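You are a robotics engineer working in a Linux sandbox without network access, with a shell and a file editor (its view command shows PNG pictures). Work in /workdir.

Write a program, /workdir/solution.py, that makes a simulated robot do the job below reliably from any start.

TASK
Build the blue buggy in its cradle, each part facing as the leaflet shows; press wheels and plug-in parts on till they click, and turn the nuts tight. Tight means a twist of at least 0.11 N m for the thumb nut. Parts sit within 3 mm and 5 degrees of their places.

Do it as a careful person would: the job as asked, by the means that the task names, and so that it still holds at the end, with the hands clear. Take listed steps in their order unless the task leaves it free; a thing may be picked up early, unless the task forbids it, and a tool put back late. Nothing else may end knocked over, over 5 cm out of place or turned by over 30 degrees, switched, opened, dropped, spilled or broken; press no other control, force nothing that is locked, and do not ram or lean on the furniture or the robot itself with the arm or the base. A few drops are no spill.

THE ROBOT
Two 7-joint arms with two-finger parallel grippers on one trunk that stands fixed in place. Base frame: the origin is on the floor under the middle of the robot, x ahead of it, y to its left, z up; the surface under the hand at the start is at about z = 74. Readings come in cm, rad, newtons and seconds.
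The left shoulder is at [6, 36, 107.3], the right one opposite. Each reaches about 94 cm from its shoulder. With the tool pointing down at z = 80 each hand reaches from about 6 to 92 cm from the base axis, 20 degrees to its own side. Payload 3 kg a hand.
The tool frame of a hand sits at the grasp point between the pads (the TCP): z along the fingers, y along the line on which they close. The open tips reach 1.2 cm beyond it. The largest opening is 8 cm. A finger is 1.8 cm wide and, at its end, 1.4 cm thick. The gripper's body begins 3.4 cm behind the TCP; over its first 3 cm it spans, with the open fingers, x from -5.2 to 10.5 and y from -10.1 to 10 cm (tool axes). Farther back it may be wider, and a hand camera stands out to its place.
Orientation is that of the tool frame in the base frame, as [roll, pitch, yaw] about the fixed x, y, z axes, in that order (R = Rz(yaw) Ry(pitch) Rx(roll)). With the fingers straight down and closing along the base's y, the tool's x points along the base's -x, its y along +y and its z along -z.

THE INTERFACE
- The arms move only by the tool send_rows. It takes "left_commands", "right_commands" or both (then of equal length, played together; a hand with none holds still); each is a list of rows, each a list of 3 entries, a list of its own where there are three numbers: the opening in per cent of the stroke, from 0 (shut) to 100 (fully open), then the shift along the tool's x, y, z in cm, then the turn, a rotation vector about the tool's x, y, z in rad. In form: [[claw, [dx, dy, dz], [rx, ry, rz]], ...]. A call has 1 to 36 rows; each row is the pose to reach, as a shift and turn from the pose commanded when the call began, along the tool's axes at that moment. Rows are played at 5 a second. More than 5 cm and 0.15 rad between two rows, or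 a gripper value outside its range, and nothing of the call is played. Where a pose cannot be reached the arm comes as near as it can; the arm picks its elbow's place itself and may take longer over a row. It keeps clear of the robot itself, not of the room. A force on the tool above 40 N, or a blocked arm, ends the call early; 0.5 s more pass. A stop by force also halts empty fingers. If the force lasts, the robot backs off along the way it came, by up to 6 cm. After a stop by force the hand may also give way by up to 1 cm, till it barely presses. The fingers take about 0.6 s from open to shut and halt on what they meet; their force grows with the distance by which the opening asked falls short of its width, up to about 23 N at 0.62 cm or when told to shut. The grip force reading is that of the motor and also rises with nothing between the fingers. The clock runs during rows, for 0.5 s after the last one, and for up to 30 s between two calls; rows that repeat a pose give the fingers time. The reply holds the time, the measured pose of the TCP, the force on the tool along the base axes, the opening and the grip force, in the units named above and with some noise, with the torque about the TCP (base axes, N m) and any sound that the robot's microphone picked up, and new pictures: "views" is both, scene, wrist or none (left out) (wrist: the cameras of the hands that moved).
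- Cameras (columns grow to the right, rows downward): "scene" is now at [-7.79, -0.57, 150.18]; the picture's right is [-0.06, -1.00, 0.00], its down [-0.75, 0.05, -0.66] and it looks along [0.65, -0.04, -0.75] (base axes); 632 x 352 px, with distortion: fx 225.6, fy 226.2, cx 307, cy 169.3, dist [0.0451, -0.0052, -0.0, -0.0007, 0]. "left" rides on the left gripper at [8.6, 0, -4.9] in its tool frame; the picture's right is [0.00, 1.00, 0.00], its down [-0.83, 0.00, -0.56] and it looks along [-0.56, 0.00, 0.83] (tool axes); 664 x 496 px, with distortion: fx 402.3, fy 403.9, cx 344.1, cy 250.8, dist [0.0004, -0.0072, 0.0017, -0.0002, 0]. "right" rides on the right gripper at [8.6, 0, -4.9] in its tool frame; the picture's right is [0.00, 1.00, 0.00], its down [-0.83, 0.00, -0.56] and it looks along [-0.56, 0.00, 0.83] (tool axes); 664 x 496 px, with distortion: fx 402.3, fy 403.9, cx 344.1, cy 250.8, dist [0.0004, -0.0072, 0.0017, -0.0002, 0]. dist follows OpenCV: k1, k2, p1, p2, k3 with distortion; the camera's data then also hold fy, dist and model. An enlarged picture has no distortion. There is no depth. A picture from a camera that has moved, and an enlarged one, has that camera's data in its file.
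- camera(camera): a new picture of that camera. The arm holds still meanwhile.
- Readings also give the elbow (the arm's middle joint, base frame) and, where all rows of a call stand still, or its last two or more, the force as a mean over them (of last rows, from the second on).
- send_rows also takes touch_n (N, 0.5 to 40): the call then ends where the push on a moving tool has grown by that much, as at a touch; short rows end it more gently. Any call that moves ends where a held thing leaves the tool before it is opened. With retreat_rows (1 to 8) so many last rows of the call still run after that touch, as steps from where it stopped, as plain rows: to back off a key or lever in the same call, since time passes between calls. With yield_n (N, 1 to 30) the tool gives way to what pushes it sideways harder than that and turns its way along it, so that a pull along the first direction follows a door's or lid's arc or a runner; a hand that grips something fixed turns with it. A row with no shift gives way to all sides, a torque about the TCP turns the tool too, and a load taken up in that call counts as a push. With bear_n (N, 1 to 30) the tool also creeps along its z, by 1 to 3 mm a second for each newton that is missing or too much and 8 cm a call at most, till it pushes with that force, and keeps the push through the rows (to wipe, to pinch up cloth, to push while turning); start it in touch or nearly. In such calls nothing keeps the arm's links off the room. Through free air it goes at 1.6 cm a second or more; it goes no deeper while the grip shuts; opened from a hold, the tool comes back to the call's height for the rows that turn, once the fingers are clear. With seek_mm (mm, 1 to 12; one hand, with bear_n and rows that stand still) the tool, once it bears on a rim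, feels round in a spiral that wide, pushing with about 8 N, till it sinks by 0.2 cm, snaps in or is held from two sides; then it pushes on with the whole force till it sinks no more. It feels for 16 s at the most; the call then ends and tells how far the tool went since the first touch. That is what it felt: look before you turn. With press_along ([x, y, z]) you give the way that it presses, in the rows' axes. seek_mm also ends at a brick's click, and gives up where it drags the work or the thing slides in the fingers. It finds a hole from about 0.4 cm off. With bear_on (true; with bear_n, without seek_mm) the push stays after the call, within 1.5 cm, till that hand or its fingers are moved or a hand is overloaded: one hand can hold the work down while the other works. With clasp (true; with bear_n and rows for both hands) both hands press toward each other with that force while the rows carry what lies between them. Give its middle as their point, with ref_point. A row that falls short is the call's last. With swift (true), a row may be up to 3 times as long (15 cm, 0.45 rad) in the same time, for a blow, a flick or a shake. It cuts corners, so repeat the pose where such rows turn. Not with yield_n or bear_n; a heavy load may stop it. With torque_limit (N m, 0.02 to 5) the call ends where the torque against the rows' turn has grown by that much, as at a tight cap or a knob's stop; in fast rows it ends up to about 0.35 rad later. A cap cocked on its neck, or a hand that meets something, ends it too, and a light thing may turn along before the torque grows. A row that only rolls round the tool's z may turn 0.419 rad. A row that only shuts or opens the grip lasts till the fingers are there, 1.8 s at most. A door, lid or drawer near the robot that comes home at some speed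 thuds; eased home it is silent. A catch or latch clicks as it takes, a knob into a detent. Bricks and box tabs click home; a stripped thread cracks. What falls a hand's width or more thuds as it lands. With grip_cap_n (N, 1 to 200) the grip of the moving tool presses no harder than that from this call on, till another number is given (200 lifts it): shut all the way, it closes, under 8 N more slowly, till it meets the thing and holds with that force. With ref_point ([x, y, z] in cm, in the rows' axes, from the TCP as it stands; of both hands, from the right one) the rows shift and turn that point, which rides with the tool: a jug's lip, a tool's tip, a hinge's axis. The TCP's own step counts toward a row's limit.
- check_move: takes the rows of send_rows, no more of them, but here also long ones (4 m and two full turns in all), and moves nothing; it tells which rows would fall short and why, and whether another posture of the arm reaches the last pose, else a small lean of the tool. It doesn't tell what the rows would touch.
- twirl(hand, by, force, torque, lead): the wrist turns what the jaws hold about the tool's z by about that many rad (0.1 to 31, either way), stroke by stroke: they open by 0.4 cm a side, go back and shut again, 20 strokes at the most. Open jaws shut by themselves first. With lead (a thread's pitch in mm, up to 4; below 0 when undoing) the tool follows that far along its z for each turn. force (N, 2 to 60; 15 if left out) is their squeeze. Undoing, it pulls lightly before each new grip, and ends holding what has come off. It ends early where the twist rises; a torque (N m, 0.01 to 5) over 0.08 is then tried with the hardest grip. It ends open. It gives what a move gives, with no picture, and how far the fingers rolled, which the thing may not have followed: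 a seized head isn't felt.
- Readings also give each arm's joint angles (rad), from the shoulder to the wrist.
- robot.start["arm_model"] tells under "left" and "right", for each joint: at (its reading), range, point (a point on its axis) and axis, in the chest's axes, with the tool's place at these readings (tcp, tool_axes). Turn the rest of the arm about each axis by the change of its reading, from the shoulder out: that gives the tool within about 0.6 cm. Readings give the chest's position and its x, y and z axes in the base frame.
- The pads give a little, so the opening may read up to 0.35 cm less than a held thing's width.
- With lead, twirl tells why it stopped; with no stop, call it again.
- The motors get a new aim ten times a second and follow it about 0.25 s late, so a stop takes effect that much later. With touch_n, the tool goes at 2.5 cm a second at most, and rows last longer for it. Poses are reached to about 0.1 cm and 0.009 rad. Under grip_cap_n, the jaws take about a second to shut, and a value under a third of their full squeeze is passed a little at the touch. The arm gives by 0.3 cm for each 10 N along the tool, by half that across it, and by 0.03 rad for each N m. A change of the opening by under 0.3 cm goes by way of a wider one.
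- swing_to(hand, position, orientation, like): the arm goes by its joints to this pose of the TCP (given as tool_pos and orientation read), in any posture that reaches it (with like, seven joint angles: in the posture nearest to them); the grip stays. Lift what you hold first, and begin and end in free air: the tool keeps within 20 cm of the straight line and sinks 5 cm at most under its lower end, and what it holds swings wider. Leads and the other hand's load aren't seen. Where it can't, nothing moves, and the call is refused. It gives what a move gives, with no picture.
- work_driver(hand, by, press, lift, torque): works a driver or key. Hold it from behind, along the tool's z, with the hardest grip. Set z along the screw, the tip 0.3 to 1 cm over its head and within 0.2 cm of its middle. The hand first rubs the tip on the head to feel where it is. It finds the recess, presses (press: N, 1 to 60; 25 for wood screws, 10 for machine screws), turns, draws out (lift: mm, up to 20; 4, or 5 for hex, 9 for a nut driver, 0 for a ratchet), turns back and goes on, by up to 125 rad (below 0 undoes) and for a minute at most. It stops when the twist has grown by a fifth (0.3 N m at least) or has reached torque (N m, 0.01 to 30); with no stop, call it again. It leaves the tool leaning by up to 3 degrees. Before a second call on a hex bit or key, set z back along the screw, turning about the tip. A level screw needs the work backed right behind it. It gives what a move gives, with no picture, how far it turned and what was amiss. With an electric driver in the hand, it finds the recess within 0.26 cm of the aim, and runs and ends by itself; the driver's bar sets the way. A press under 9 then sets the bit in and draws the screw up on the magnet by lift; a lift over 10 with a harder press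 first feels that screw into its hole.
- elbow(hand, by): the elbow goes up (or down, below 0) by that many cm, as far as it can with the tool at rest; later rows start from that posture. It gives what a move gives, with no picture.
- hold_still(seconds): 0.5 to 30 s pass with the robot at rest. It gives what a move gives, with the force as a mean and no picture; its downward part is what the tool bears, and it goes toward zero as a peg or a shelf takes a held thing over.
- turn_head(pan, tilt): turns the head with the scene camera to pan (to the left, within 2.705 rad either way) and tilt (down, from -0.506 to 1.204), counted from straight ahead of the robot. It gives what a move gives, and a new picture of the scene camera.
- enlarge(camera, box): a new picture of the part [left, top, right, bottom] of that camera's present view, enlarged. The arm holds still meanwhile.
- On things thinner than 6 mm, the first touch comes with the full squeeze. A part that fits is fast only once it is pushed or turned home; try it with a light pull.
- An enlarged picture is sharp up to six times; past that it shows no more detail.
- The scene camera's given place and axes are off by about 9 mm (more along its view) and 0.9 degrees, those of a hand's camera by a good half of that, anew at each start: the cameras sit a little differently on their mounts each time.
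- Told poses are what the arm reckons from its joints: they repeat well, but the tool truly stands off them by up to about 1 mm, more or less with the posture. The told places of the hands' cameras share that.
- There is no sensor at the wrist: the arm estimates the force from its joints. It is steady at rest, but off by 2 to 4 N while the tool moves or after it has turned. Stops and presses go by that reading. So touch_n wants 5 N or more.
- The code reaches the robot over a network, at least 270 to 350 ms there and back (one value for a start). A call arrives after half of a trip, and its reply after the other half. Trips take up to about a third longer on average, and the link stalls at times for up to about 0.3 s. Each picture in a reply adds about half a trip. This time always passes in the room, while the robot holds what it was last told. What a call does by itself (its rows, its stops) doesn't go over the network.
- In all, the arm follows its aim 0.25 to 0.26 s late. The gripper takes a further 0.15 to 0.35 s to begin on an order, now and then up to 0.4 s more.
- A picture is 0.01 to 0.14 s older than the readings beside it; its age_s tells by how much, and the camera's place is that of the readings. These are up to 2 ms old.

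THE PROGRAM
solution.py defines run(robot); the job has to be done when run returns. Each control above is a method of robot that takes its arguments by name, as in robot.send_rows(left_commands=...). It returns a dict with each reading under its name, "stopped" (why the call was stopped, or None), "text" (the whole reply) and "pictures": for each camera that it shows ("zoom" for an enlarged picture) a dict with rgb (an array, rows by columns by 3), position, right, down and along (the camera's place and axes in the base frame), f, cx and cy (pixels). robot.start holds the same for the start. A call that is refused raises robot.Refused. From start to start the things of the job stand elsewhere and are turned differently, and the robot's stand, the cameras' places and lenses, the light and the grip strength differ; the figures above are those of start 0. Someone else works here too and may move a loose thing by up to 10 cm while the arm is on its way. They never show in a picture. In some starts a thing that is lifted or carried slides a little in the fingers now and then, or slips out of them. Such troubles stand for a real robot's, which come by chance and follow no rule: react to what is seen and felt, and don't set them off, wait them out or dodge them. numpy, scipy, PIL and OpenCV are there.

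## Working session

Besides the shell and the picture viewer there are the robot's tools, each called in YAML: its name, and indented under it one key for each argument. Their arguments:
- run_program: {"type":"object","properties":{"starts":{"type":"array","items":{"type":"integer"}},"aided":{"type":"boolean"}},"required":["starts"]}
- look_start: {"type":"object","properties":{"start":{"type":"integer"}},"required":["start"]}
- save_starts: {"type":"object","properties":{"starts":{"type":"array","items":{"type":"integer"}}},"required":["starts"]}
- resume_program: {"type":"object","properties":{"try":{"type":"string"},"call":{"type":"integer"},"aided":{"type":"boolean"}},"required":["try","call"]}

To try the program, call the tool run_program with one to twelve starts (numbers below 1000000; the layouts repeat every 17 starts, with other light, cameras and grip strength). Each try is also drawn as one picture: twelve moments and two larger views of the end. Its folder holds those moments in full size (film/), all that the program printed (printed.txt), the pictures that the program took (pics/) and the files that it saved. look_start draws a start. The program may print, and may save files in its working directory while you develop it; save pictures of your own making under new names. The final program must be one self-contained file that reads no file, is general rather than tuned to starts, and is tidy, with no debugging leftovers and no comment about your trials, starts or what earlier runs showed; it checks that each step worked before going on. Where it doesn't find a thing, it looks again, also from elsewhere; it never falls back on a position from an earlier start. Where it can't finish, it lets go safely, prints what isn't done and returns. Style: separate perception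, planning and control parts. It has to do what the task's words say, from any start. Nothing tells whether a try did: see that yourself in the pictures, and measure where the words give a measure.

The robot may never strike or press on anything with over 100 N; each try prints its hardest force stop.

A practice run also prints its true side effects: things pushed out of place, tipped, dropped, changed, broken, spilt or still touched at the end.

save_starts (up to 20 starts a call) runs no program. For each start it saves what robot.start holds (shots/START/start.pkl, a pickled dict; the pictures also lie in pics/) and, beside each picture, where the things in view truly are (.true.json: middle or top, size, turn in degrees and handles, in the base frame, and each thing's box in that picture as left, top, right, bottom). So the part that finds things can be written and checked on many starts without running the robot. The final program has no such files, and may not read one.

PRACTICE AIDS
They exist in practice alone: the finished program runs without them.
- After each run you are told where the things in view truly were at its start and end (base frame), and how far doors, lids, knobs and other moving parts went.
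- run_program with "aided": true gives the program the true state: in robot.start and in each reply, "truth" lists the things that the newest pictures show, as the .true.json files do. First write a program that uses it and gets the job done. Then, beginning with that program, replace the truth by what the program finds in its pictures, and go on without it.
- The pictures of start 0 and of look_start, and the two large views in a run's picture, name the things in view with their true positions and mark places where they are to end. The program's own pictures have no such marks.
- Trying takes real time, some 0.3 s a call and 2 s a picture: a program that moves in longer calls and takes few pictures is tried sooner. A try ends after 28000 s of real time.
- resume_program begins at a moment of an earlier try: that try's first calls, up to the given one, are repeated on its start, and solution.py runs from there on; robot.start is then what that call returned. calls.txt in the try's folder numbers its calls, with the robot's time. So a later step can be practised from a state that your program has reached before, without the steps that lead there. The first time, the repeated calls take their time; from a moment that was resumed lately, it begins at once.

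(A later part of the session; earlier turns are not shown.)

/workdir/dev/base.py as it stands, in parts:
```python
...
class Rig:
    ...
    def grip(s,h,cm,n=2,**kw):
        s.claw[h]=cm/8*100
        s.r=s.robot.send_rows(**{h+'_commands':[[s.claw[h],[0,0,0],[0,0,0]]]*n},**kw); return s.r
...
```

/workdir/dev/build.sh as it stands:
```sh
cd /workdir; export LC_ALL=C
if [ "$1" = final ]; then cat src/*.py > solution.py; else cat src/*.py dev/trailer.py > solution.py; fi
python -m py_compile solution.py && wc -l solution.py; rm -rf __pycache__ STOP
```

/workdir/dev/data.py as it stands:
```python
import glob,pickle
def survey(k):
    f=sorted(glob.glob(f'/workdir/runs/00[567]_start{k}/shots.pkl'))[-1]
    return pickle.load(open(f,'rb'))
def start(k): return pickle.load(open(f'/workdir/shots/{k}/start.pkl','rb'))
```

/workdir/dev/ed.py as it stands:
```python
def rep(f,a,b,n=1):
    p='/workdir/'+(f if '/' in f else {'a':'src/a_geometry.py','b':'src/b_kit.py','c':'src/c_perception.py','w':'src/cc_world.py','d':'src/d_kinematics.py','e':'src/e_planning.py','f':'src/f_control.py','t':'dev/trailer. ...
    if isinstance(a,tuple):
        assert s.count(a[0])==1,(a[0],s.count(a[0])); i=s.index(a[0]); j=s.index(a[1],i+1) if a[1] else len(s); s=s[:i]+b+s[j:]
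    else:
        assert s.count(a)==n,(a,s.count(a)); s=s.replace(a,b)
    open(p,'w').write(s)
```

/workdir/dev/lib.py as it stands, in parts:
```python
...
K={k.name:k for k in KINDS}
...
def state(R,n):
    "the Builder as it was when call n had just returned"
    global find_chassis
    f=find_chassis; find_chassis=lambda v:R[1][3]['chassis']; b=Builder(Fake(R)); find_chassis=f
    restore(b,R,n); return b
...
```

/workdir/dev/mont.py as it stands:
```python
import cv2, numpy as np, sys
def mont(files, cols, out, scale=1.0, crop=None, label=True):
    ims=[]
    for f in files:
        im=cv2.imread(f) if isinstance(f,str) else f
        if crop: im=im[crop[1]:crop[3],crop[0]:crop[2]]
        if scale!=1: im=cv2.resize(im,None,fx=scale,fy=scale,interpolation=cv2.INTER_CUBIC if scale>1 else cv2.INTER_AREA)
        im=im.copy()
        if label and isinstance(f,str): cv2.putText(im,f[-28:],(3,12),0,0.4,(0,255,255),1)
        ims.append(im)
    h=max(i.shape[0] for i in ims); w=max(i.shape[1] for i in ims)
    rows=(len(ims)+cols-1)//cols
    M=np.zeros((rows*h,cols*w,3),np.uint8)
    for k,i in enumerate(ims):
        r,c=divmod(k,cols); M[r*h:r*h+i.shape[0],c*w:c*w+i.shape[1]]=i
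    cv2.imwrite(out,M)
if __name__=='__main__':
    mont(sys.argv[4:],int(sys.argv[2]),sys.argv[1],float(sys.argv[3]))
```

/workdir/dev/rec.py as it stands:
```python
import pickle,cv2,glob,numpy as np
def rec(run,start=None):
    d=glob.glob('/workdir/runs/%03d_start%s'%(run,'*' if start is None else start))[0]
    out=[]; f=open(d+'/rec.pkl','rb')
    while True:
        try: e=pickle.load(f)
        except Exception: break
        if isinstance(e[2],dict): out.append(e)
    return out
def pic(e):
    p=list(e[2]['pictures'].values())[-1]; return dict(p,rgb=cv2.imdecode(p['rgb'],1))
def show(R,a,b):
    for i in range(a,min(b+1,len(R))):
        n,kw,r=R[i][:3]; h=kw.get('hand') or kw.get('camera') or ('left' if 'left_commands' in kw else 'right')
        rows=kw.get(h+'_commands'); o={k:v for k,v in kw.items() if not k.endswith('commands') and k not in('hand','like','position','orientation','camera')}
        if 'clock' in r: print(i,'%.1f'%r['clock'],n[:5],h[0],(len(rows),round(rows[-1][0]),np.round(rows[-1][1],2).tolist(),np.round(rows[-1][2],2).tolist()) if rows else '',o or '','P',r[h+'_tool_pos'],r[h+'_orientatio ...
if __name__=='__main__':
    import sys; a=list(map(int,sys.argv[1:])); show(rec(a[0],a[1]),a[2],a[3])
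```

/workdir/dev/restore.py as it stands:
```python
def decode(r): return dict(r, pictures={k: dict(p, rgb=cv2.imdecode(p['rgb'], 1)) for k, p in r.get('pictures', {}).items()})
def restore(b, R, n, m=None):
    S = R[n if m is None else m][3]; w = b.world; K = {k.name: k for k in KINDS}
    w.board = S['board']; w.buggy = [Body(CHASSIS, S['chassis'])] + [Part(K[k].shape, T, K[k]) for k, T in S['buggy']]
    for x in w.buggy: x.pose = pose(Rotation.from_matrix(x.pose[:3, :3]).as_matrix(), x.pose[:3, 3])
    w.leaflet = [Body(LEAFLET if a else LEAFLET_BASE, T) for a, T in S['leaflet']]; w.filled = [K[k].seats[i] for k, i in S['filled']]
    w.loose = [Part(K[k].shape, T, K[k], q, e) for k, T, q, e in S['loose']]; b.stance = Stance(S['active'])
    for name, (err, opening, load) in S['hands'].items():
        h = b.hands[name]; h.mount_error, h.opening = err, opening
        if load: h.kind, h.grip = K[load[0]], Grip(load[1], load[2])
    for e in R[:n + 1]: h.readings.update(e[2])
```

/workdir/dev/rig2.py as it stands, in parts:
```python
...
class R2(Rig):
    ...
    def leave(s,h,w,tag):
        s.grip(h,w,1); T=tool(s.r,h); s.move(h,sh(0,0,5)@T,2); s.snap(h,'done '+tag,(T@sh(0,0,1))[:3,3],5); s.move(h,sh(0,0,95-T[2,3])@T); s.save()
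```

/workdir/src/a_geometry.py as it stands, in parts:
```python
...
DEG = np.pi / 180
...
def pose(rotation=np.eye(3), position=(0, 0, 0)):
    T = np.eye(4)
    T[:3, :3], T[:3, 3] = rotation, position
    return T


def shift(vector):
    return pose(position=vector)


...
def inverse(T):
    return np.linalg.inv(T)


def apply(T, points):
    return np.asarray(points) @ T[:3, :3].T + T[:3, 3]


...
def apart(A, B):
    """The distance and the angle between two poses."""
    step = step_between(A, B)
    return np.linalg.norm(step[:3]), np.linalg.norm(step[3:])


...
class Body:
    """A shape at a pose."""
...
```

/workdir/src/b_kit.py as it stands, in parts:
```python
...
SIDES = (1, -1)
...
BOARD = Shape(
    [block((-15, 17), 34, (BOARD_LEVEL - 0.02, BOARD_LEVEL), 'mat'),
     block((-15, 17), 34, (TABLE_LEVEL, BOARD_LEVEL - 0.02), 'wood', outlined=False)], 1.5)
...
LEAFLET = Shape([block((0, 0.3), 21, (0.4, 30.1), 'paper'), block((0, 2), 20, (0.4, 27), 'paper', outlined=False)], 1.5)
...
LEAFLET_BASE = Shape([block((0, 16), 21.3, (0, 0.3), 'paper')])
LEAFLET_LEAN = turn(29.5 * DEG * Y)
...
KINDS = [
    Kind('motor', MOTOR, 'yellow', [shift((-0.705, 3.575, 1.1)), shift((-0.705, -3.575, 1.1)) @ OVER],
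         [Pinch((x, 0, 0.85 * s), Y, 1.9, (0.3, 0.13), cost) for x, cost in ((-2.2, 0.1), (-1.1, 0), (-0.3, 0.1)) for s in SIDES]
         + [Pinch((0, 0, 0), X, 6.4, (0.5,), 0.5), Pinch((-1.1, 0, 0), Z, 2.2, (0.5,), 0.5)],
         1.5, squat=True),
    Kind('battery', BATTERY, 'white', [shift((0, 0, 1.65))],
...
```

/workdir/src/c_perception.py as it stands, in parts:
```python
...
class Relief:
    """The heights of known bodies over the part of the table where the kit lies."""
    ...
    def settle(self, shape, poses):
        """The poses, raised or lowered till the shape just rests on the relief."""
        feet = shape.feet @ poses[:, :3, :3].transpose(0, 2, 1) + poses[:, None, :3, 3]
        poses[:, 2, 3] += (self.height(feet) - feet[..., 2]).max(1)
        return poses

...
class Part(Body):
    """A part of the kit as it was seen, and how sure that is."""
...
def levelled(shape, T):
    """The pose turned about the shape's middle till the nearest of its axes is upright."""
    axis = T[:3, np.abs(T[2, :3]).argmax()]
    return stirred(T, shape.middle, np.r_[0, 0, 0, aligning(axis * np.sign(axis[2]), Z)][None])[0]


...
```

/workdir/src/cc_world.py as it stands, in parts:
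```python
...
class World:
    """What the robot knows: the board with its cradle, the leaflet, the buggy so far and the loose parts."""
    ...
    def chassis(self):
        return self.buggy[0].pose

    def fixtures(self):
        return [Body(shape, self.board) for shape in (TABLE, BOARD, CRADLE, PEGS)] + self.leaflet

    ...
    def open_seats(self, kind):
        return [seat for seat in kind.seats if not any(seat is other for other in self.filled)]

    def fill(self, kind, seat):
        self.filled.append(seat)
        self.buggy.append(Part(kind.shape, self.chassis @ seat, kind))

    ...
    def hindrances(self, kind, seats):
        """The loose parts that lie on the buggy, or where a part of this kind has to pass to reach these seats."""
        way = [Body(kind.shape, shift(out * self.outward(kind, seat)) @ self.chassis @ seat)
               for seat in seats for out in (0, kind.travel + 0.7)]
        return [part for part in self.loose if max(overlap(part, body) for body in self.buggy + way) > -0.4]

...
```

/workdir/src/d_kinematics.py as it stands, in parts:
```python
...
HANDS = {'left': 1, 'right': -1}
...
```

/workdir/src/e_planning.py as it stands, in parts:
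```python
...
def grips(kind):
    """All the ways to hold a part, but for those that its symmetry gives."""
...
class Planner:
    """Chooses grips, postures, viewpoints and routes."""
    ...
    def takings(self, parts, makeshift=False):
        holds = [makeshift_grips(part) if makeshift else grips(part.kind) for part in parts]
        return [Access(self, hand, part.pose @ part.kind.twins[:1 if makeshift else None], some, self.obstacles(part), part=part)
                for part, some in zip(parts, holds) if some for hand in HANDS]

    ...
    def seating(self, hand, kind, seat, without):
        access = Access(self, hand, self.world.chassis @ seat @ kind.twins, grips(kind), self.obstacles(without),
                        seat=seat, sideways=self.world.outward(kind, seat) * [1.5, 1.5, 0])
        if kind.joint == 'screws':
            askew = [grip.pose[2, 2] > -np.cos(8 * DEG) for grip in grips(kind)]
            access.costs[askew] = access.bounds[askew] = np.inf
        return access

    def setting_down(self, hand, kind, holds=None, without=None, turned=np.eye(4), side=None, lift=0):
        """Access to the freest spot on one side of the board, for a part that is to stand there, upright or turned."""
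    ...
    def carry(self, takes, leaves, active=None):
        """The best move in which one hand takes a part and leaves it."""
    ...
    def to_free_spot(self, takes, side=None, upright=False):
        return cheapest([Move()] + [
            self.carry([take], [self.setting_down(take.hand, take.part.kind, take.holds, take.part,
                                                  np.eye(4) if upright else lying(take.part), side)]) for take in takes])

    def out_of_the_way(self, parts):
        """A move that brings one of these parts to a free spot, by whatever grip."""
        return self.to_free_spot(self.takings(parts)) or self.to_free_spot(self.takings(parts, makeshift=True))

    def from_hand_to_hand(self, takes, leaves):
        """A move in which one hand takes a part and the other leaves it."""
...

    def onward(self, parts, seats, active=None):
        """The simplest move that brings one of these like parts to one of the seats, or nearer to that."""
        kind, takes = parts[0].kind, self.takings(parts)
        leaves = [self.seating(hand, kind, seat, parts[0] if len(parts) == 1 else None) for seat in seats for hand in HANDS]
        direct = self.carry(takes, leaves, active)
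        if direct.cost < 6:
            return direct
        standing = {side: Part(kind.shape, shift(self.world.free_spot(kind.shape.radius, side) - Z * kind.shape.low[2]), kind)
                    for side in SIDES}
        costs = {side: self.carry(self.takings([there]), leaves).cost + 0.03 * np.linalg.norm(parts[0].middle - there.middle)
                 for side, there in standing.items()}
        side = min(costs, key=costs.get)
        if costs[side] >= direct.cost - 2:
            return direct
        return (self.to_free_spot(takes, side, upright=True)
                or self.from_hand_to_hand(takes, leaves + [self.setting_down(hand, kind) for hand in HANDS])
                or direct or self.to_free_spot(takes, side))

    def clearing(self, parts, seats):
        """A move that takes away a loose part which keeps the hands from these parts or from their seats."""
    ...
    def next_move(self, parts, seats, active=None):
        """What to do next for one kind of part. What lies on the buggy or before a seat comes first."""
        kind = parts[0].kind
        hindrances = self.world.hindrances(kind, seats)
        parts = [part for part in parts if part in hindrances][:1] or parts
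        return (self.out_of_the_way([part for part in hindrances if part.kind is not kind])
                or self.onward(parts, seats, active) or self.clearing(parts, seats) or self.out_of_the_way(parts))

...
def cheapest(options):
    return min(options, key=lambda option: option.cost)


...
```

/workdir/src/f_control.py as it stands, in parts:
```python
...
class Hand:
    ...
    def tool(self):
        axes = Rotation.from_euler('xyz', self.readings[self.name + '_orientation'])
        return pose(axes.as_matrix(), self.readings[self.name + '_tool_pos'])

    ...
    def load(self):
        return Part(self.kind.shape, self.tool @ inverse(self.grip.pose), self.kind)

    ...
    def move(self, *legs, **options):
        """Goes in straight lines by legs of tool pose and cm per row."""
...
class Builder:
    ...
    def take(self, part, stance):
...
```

```bash
cd /workdir && python - <<'EOF'
import sys; sys.path.insert(0,'dev')
from ed import rep
rep('e',("""        for tried in self.tried:
""","""    def takings("""),"""        repeats = sum(np.exp(-np.sum(((tools - tried.tool) * [2, 2, 2, 0.4]) ** 2, (-2, -1)))
                      for tried in self.tried if tried.hand == hand)
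        return joints, costs + np.where(repeats > 2.6, np.inf, 2 * repeats)

""")
rep('e',"""    RUN_UP = 11.0
""","""    RUN_UP = 11.0
    # A move that costs less than this is taken without a search for other kinds of move.
    EASY = 6.0
""")
rep('e',"if direct.cost < 6:","if direct.cost < self.EASY:")
rep('e',("""        return (self.to_free_spot(takes, side, upright=True)
""","""    def clearing("""),"""        best = cheapest([direct, self.to_free_spot(takes, side, upright=True)])
        if best.cost > self.EASY:
            best = cheapest([best, self.from_hand_to_hand(takes, leaves + [self.setting_down(hand, kind) for hand in HANDS])])
        if best.cost > self.EASY and (shifted := self.to_free_spot(takes, side)):
            shifted.cost += 3 if apart(shifted.take.tool, shifted.leave.tool)[0] > 8 else 10
            best = cheapest([best, shifted])
        return best

""")
rep('e',"""        return self.to_free_spot(self.takings(parts)) or self.to_free_spot(self.takings(parts, makeshift=True))
""","""        move = self.to_free_spot(self.takings(parts))
        return move if move.cost < self.EASY + 2 else cheapest([move, self.to_free_spot(self.takings(parts, makeshift=True))])
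""")
rep('e',"What lies on the buggy or before a seat comes first.","What is in the way or about to fall comes first.")
rep('e',"""        hindrances = self.world.hindrances(kind, seats)
        parts = [part for part in parts if part in hindrances][:1] or parts
        return (self.out_of_the_way([part for part in hindrances if part.kind is not kind])
""","""        urgent = self.world.perched() + self.world.hindrances(kind, seats)
        parts = [part for part in parts if part in urgent][:1] or parts
        return (self.out_of_the_way([part for part in urgent if part.kind is not kind])
""")
rep('w',"""    def free_spot(""",'''    def perched(self):
        """The loose parts that lean on the front of the board, from where they might slide off the table."""
        return [part for part in self.loose if not part.level and apply(inverse(self.board), part.middle)[0] < BOARD.low[0]]

    def free_spot(''')
rep('w',"if same.quality < self.FAIR - 0.1:","if same.quality < self.POOR:")
EOF
cat dev/t22.py; cat dev/t42.py; cat > /tmp/t.py <<'EOF'
exec(open('/workdir/dev/lib.py').read())
for k in range(17):
    ch,errs,board,leaf,parts=pickle.load(open(f'/workdir/dev/stock{k}.pkl','rb'))[:5]
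    out=[]
    for p in parts:
        P=Part(K[p[0]].shape,p[1],K[p[0]]); l=apply(inverse(board),P.middle)
        if not P.upright: out.append('%s(%.1f,%.0f)t%.0f%s'%(p[0],l[0],l[1],np.arccos(np.clip(P.pose[2,2],-1,1))/DEG,'' if P.level else '*'))
    print(k,*out)
EOF
python /tmp/t.py
```

```text
exec(open('/workdir/dev/lib.py').read())
def desc(s):
    T=s.tool; return '%s lean %2.0f w%.1f+%.1f c%.1f+%.1f'%(s.hand[0],np.arccos(np.clip(-T[2,2],-1,1))/DEG,s.grip.width,s.opening-s.grip.width,s.cost,s.grip.cost)
for k in map(int,sys.argv[2:]):
    c,err,b,l,P=pickle.load(open(f'/workdir/dev/stock{k}.pkl','rb'))
    w=World(c); w.leaflet=[Body(LEAFLET,l),Body(LEAFLET_BASE,l@inverse(LEAFLET_LEAN))]; w.loose=[Part(K[n].shape,T,K[n]) for n,T in P]
    pl=Planner(start_data(k),w); active=None; t0=time.time()
    for kind in KINDS:
        seats=list(kind.seats)
        for it in range(8):
            parts=[p for p in w.loose if p.kind is kind]
            if not parts or not seats: break
            t=time.time(); m=pl.next_move(parts,seats,active)
            if not m.part: print(k,kind.name,'NO PLAN',[(p.middle,rpy(p.pose)) for p in parts],'%.1fs'%(time.time()-t)); break
            if m.cost>float(sys.argv[1]) or m.seat is None or m.give: print(k,m.part.kind.name,(m.part.middle-c[:3,3]).round(),'|',desc(m.take),'|',desc(m.leave),'SPOT' if m.seat is None else m.seat[:2,3],'HANDOVER %.1f'%m.give.cost if m.give else '','%.1fs'%(time.time()-t))
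            active=m.leave.hand
            if m.seat is None: m.part.pose=Relief(w.fixtures(),c[:3,3]).settle(m.part.shape,levelled(m.part.shape,m.leave.tool@inverse(m.leave.grip.pose))[None])[0]
            else: w.loose.remove(m.part); seats=[s for s in seats if s is not m.seat]; w.buggy.append(Body(kind.shape,c@m.seat))
        for s in seats: w.buggy.append(Body(kind.shape,c@s))
        w.loose=[p for p in w.loose if p.kind is not kind]
    print(k,'%.0fs'%(time.time()-t0),flush=True)
"plan for one part: layout,kind,x,y"
__name__='x'; exec(open('/workdir/dev/t40.py').read())
L=lambda s:'%s%.0f/w%.1f c%.1f+%.1f'%(s.hand[0],np.arccos(np.clip(-s.tool[2,2],-1,1))/DEG,s.grip.width,s.cost,s.grip.cost)
for a in sys.argv[1:]:
    a=a.split(','); w,pl,p=setup(int(a[0]),a[1],[float(x) for x in a[2:]]); rel=Relief(w.fixtures(),w.chassis[:3,3])
    t=time.time(); print(a,len(makeshift_grips(p)),'%.1fs'%(time.time()-t))
    for it in range(4):
        t=time.time(); m=pl.next_move([p],w.open_seats(p.kind))
        if not m: print('  NONE'); break
        print('  ',m.part.kind.name,L(m.take),L(m.leave),'HAND' if m.give else '','spot' if m.seat is None else 'SEAT',apply(inverse(m.take.tool),m.part.middle),'%.0fs'%(time.time()-t))
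        if m.seat is not None: break
        m.part.pose=rel.settle(m.part.shape,levelled(m.part.shape,m.leave.tool@inverse(m.leave.grip.pose))[None])[0]
0 wheel(2.6,-36)t21*
1 computer(-18.0,-19)t90
2 driver(12.2,-36)t20* strip(-14.1,35)t37*
3 wheel(-2.7,35)t27* sensor(4.7,-36)t90
4 computer(5.4,-35)t26*
5 wheel(-9.8,36)t21* sensor(-16.7,-8)t51*
6 computer(7.8,-36)t24* wheel(6.2,36)t23*
7 battery(-12.4,36)t16* computer(12.2,-36)t77* driver(2.3,-41)t180
8 wheel(-8.8,36)t19* sensor(13.4,-37)t90 nut(-16.4,11)t90 nut(-16.6,19)t90
9 sensor(20.2,-27)t90 spacer(4.1,36)t90
10 battery(5.1,38)t90 wheel(-16.3,-7)t26* sensor(-12.0,-38)t90 spacer(-17.0,20)t90
11 wheel(-16.1,-18)t28*
12 computer(-12.3,-35)t23* wheel(12.7,-36)t21*
13 battery(-6.5,37)t13* sensor(7.8,-39)t90
14 wheel(-16.1,-28)t27* driver(-0.8,-37)t36*
15
16 computer(3.6,-35)t30* wheel(-16.5,-22)t24* strip(18.6,24)t90 spacer(-16.8,31)t90
```

```bash
cd /workdir && (timeout 560 python dev/t22.py 5.5 5 10 11 14 16 1 > /tmp/o1.txt 2>&1 &) ; cat > /tmp/t.py <<'EOF'
exec(open('/workdir/dev/lib.py').read())
R=rec(33,104); b=state(R,466); pl=b.planner; w=b.world; del R
if not w.filled or len(w.open_seats(K['strip']))==2: w.fill(K['strip'],K['strip'].seats[1])
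L=lambda s:'%s%.0f/w%.1f c%.1f+%.1f'%(s.hand[0],np.arccos(np.clip(-s.tool[2,2],-1,1))/DEG,s.grip.width,s.cost,s.grip.cost)
p=w.parts(K['strip'])[0]; rel=Relief(w.fixtures(),w.chassis[:3,3])
for it in range(4):
    t=time.time(); m=pl.next_move([p],w.open_seats(p.kind))
    if not m: print('  NONE'); break
    print('  ',m.part.kind.name,L(m.take),L(m.leave),'HAND' if m.give else '','spot' if m.seat is None else 'SEAT',m.leave.tool[:3,3],'%.0fs'%(time.time()-t))
    if m.seat is not None: break
    m.part.pose=rel.settle(m.part.shape,levelled(m.part.shape,m.leave.tool@inverse(m.leave.grip.pose))[None])[0]
EOF
python /tmp/t.py; timeout 480 python dev/t22.py 5.5 3 7 8 9 13 > /tmp/o2.txt 2>&1; cat /tmp/o1.txt /tmp/o2.txt
```

```text
   strip l34/w5.6 c1.8+0.8 l34/w5.6 c1.4+0.8  spot [50.69 22.84 77.35] 15s
   strip r34/w5.6 c1.9+0.8 r34/w5.6 c2.8+0.8  spot [ 49.98 -10.61  77.51] 5s
   strip r0/w5.6 c0.0+0.3 r0/w5.6 c0.8+0.3  SEAT [42.85 10.3  84.63] 1s
5 sensor [-17.  -8.  -2.] | r lean 28 w1.5+1.4 c0.7+0.6 | r lean 11 w1.5+0.9 c0.3+0.6 SPOT  0.4s
5 deck [  8. -13.  -1.] | r lean  0 w3.8+1.4 c0.0+0.6 | r lean  0 w3.8+0.9 c8.3+0.6 SPOT  1.1s
5 nut [-14.  24.  -2.] | l lean 23 w2.0+1.4 c0.8+0.5 | l lean 23 w2.0+0.9 c0.2+0.5 SPOT  3.9s
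5 24s
10 wheel [-16.  -7.  -3.] | r lean 26 w5.8+1.4 c0.8+0.0 | r lean  0 w5.8+0.9 c0.0+0.0 SPOT  1.8s
10 battery [ 5. 38. -3.] | l lean 22 w3.3+1.4 c0.3+0.3 | r lean 11 w2.4+0.9 c0.2+0.2 [0. 0.] HANDOVER 1.1 1.8s
10 spacer [-17.  20.  -4.] | r lean 23 w1.2+1.4 c2.8+0.5 | r lean 67 w1.2+0.9 c2.2+0.5 [-5.8  3.6]  6.7s
10 sensor [-12. -38.  -4.] | r lean 23 w4.4+1.4 c1.5+0.5 | r lean 68 w4.4+0.9 c2.4+0.5 SPOT  2.3s
10 29s
11 wheel [-16. -18.  -3.] | r lean 17 w5.8+1.4 c0.7+0.5 | r lean 45 w5.8+0.9 c0.7+0.5 SPOT  3.8s
11 20s
14 wheel [-16. -28.  -3.] | l lean 18 w5.8+1.4 c1.2+0.5 | l lean 45 w5.8+0.9 c0.7+0.5 SPOT  3.1s
14 nut [11.  5. -2.] | l lean 11 w2.0+1.4 c0.4+0.2 | l lean 11 w2.0+0.9 c0.2+0.2 SPOT  2.3s
14 driver [ -1. -37.  -3.] | l lean  1 w1.6+1.4 c0.8+1.1 | l lean 36 w1.6+0.9 c0.4+1.1 SPOT  26.2s
14 49s
16 wheel [-17. -22.  -3.] | l lean 13 w5.8+1.4 c0.8+0.2 | l lean 11 w5.8+0.9 c0.0+0.2 SPOT  2.3s
16 spacer [-17.  31.  -4.] | l lean 30 w1.2+1.4 c1.4+1.0 | l lean 30 w1.2+0.9 c0.5+1.0 SPOT  45.7s
16 strip [19. 24. -4.] | l lean 22 w5.6+1.4 c2.3+0.8 | l lean  1 w5.6+0.9 c0.8+0.8 SPOT  13.5s
16 strip [ 6. 17. -2.] | l lean 23 w5.6+1.4 c1.4+0.8 | r lean  0 w1.2+0.9 c0.0+0.0 SPOT HANDOVER 0.8 11.8s
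16 99s
1 computer [-18. -19.  -2.] | l lean 45 w6.6+1.4 c1.3+1.1 | r lean  0 w4.2+0.9 c0.0+0.0 [1. 0.] HANDOVER 1.7 4.5s
1 21s
3 strip [ 2.  8. -2.] | r lean 34 w5.6+0.7 c1.7+0.3 | r lean 34 w5.6+0.9 c0.5+0.3 SPOT  8.4s
3 sensor [  5. -36.  -4.] | r lean  0 w4.4+1.4 c1.3+0.2 | r lean  0 w4.4+0.9 c0.5+0.2 SPOT  7.9s
3 sensor [  6. -17.  -2.] | l lean 45 w4.4+1.4 c1.9+0.5 | r lean  0 w1.5+0.9 c0.0+0.6 [-5.7  0. ] HANDOVER 1.1 3.1s
3 36s
7 driver [  2. -41.  -3.] | l lean 34 w3.4+1.4 c1.3+0.5 | r lean 23 w1.6+0.9 c0.2+0.2 [0.6 0. ] HANDOVER 1.2 1.0s
7 strip [-6. 38. -4.] | l lean 11 w1.2+1.4 c0.6+0.0 | l lean 11 w1.2+0.9 c0.1+0.0 SPOT  6.9s
7 24s
8 nut [-17.  19.  -3.] | l lean 45 w2.0+1.4 c2.2+0.5 | l lean 23 w2.0+0.9 c1.3+0.5 SPOT  10.4s
8 nut [-16.  11.  -3.] | r lean  0 w2.0+1.4 c0.1+0.2 | r lean  0 w2.0+0.9 c0.1+0.2 SPOT  32.6s
8 nut [  3. -17.  -2.] | l lean 22 w2.0+1.4 c1.7+0.5 | r lean 34 w2.0+0.9 c0.5+0.5 SPOT HANDOVER 1.2 10.8s
8 sensor [ 13. -37.  -4.] | r lean 23 w4.4+1.4 c1.2+0.5 | l lean 45 w1.5+0.9 c0.6+1.1 [-5.7  0. ] HANDOVER 0.9 2.9s
8 70s
9 driver [-14.  -9.  -1.] | r lean  0 w1.6+1.4 c0.0+0.0 | r lean  0 w1.6+0.9 c0.0+0.0 SPOT  16.7s
9 wheel [-1. 37. -4.] | l lean  0 w5.8+1.4 c0.1+0.0 | l lean  0 w5.8+0.9 c0.0+0.0 SPOT  15.5s
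9 nut [22. 25. -4.] | l lean 11 w2.0+1.4 c0.5+0.2 | l lean 11 w2.0+0.9 c0.1+0.2 SPOT  6.9s
9 nut [11. -2. -2.] | l lean 22 w2.0+1.4 c0.5+0.2 | l lean 23 w2.0+0.9 c0.6+0.2 SPOT  2.9s
9 sensor [ 20. -27.  -4.] | r lean  0 w2.9+1.4 c0.4+0.3 | r lean  0 w2.9+0.9 c0.0+0.3 SPOT  20.6s
9 sensor [-11. -17.  -2.] | l lean 22 w4.4+1.4 c1.5+0.2 | l lean 68 w4.4+0.9 c2.0+0.2 SPOT  1.9s
9 82s
13 nut [-17.  28.  -4.] | l lean 23 w2.0+1.4 c0.7+0.5 | l lean 23 w2.0+0.9 c0.2+0.5 SPOT  2.7s
13 wheel [-15. -27.  -2.] | l lean 34 w5.8+1.4 c3.0+0.5 | l lean 58 w5.8+0.9 c2.2+0.5 [-2.81 -4.9 ]  1.9s
13 sensor [  8. -39.  -4.] | r lean  0 w4.4+1.4 c0.9+0.2 | r lean  0 w4.4+0.9 c0.6+0.2 SPOT  7.0s
13 sensor [  6. -17.  -2.] | l lean 45 w4.4+1.4 c2.1+0.5 | r lean  0 w1.5+0.9 c0.2+0.6 [-5.7  0. ] HANDOVER 1.1 2.8s
13 29s
```

```bash
cd /workdir && grep -h "PLAN strip" runs/026_start50/log.txt | cut -c1-160; cat > /tmp/t.py <<'EOF'
exec(open('/workdir/dev/lib.py').read())
k=5
c,err,b,l,P=pickle.load(open(f'/workdir/dev/stock{k}.pkl','rb'))
w=World(c); w.leaflet=[Body(LEAFLET,l),Body(LEAFLET_BASE,l@inverse(LEAFLET_LEAN))]; w.loose=[Part(K[n].shape,T,K[n]) for n,T in P]
pl=Planner(start_data(k),w)
print(c[:3,3],l[:3,3]-c[:3,3],[(p.kind.name,(p.middle-c[:3,3]).round()[:2].tolist()) for p in w.loose])
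for kind in KINDS[:3]:
    for s in kind.seats: w.fill(kind,s)
    w.loose=[p for p in w.loose if p.kind is not kind]
kind=K['deck']; parts=w.parts(kind); takes=pl.takings(parts); leaves=[pl.seating(h,kind,kind.seats[0],parts[0]) for h in HANDS]
for i,g in enumerate(grips(kind)):
    cs=np.array([a.best(i).cost for a in takes+leaves])
    if np.isfinite(cs).any(): print(i,g.width,g.pose[:3,3],g.pose[:3,2],g.pose[:3,0],round(g.cost,1),cs)
EOF
python /tmp/t.py | head -70
```

```text
438 1226s PLAN strip [51.8 46.6 74.6] [-1 0 -110] q0.75 | l lean12 w5.6 c0.4 | l lean11 w5.6 c1.0 [0. -4.2] 1s
454 1261s PLAN strip [66.4 30.2 74.5] [-90 0 -93] q1.05 | l lean22 w5.6 c2.8 | l lean1 w5.6 c1.6 SPOT 11s
470 1308s PLAN strip [71.8 31.8 74.5] [-90 0 -93] q0.92 | l lean23 w5.6 c2.9 | l lean23 w5.6 c1.8 SPOT 12s
487 1354s PLAN strip [52.1 24.2 76.3] [90 0 -123] q1.04 | l lean22 w5.6 c2.5 | r lean0 w1.2 c0.0 SPOT HANDOVER 10s
514 1422s PLAN strip [54.2 -10.6 76.6] [0 0 30] q0.90 | r lean0 w5.6 c0.4 | r lean0 w5.6 c1.1 [0. 4.2] 0s
[43.07  5.99 78.45] [20.46 -1.28 -4.34] [('deck', [8.0, -13.0]), ('battery', [4.0, 12.0]), ('computer', [-0.0, -29.0]), ('wheel', [-10.0, 36.0]), ('wheel', [-14.0, -30.0]), ('motor', [-6.0, 13.0]), ('motor', [-6.0, -13.0]), ('driver', [13.0, 2.0]), ('sensor', [-17.0, -8.0]), ('strip', [21.0, 28.0]), ('strip', [-15.0, 14.0]), ('spacer', [-11.0, -0.0]), ('spacer', [7.0, 33.0]), ('spacer', [6.0, 20.0]), ('spacer', [14.0, 8.0]), ('nut', [4.0, 41.0]), ('nut', [-14.0, 24.0]), ('nut', [-2.0, 28.0]), ('nut', [-17.0, 6.0])]
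0 1.4 [0.1  0.   1.35] [ 0.  0. -1.] [-1.  0.  0.] 0.0 [ inf  inf 0.01 0.02]
1 1.4 [0.1  0.   1.35] [ 0.  0. -1.] [1. 0. 0.] 0.0 [ inf  inf 0.18 0.16]
2 1.4 [1.1  0.   1.35] [ 0.  0. -1.] [-1.  0.  0.] 0.3 [ inf  inf 0.01 0.02]
3 1.4 [1.1  0.   1.35] [ 0.  0. -1.] [1. 0. 0.] 0.3 [ inf  inf 0.18 0.16]
4 1.4 [2.1  0.   1.35] [ 0.  0. -1.] [-1.  0.  0.] 0.6 [ inf  inf 0.01 0.02]
5 1.4 [2.1  0.   1.35] [ 0.  0. -1.] [1. 0. 0.] 0.6 [ inf  inf 0.19 0.16]
6 3.8 [1.   0.   1.35] [ 0.  0. -1.] [0. 1. 0.] 0.6 [ inf 0.03 0.02  inf]
7 3.8 [1.   0.   1.35] [ 0.  0. -1.] [ 0. -1.  0.] 0.6 [ inf  inf  inf 0.02]
```

```bash
cd /workdir && python - <<'EOF'
import sys; sys.path.insert(0,'dev')
from ed import rep
rep('e',("""        standing = {side:""","""        side = min(costs"""),"""        costs = {side: self.stopover(parts[0], side, leaves) for side in SIDES}
""")
rep('e',"""    def onward(""",'''    def stopover(self, part, side, leaves):
        """What it would cost to stand a part on one side of the board, and to seat it from there."""
        kind = part.kind
        there = Part(kind.shape, shift(self.world.free_spot(kind.shape.radius, side) - Z * kind.shape.low[2]), kind)
        crowding = self.setting_down(None, kind, without=part, side=side).bounds.min()
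        return self.carry(self.takings([there]), leaves).cost + crowding + 0.03 * np.linalg.norm(part.middle - there.middle)

    def onward(''')
EOF
(timeout 560 python dev/t22.py 5.5 5 0 4 6 12 15 > /tmp/o1.txt 2>&1 &) ; timeout 500 python dev/t22.py 5.5 2 > /tmp/o2.txt 2>&1; cat /tmp/o1.txt /tmp/o2.txt; cat dev/t31.py
```

```text
5 sensor [-17.  -8.  -2.] | r lean 28 w1.5+1.4 c0.7+0.6 | r lean 11 w1.5+0.9 c0.3+0.6 SPOT  0.5s
5 deck [  8. -13.  -1.] | r lean  0 w3.8+1.4 c0.0+0.6 | r lean  0 w3.8+0.9 c0.8+0.6 SPOT  0.7s
5 nut [-14.  24.  -2.] | l lean 23 w2.0+1.4 c0.8+0.5 | l lean 23 w2.0+0.9 c0.2+0.5 SPOT  3.7s
5 23s
2 nut [-18.  24.  -4.] | l lean 34 w2.0+1.4 c1.5+0.5 | l lean 34 w2.0+0.9 c0.5+0.5 SPOT  5.1s
2 wheel [-12.  -5.  -2.] | r lean 11 w5.8+1.4 c0.7+0.2 | r lean 11 w5.8+0.9 c0.1+0.2 SPOT  5.4s
2 strip [-14.  35.  -3.] | l lean 48 w1.2+1.4 c1.4+0.0 | l lean 11 w1.2+0.9 c0.1+0.0 SPOT  10.1s
2 39s
"drop coverage: each kind on each face"
exec(open('/workdir/dev/lib.py').read())
k=15; c,err,b,l,P=pickle.load(open(f'/workdir/dev/stock{k}.pkl','rb')); rnd=np.random.default_rng(int(sys.argv[1]))
F={'motor':[Y,-Y],'battery':[Y,-Z,X],'spacer':[X,X],'deck':[-Z],'nut':[X,X,-Z],'wheel':[-Z,X],'computer':[-Z,Y,X],'driver':[-Z,Y,X,-X,(0,1,1.4),(1,0,-1),(0,1,-1)],'sensor':[X,-X,Y,-Z],'strip':[Y,-Z]}
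for name in sys.argv[2:]:
  kind=K[name]
  for up in F[name]:
    w=World(c); w.leaflet=[Body(LEAFLET,l),Body(LEAFLET_BASE,l@inverse(LEAFLET_LEAN))]; i=KINDS.index(kind)
    for kk in KINDS[:i]:
        for s in kk.seats: w.fill(kk,s)
    for s in kind.seats[1:]: w.fill(kind,s)
    w.loose=[Part(K[n].shape,T,K[n]) for n,T in P if KINDS.index(K[n])>i]; rel=Relief(w.fixtures(),c[:3,3])
    while True:
        T=shift(c[:3,3]+(rnd.uniform(-10,11),rnd.choice([-1,1])*rnd.uniform(14,28),0))@turn(Z*rnd.uniform(0,7))@turn(aligning(unit(up)+1e-6,Z))@shift(-kind.shape.middle)
        p=Part(kind.shape,rel.settle(kind.shape,T[None])[0],kind)
        if all(overlap(p,o)<-0.3 for o in w.loose+w.fixtures()[2:4]): break
    w.loose.append(p); pl=Planner(start_data(k),w); t=time.time(); out=[]
    for it in range(3):
        m=pl.next_move([p],w.open_seats(kind))
        if not m: out.append('NONE'); break
        L=lambda s:'%s%.0f/w%.1f'%(s.hand[0],np.arccos(np.clip(-s.tool[2,2],-1,1))/DEG,s.grip.width)
        out.append('%s%s>%s c%.1f %s'%('' if m.part is p else m.part.kind.name,L(m.take),L(m.leave),m.cost,'spot' if m.seat is None else 'SEAT'))
        if m.seat is not None: break
        m.part.pose=rel.settle(m.part.shape,levelled(m.part.shape,m.leave.tool@inverse(m.leave.grip.pose))[None])[0]
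    print(name,np.array(up),out,'%.0fs'%(time.time()-t),flush=True)
```

```bash
cd /workdir && sleep 45; cat /tmp/o1.txt; sh dev/build.sh
```

```text
5 sensor [-17.  -8.  -2.] | r lean 28 w1.5+1.4 c0.7+0.6 | r lean 11 w1.5+0.9 c0.3+0.6 SPOT  0.5s
5 deck [  8. -13.  -1.] | r lean  0 w3.8+1.4 c0.0+0.6 | r lean  0 w3.8+0.9 c0.8+0.6 SPOT  0.7s
5 nut [-14.  24.  -2.] | l lean 23 w2.0+1.4 c0.8+0.5 | l lean 23 w2.0+0.9 c0.2+0.5 SPOT  3.7s
5 23s
0 strip [11.  2. -2.] | l lean  0 w1.2+1.4 c0.8+0.6 | l lean  0 w1.2+0.9 c0.2+0.6 SPOT  5.5s
0 19s
4 nut [-15.  29.  -2.] | l lean 34 w2.0+1.4 c1.1+0.5 | l lean 34 w2.0+0.9 c0.5+0.5 SPOT  9.0s
4 nut [-14.  33.  -2.] | l lean 34 w2.0+1.4 c1.1+0.5 | l lean 34 w2.0+0.9 c0.5+0.5 SPOT  4.4s
4 32s
2315 solution.py
```

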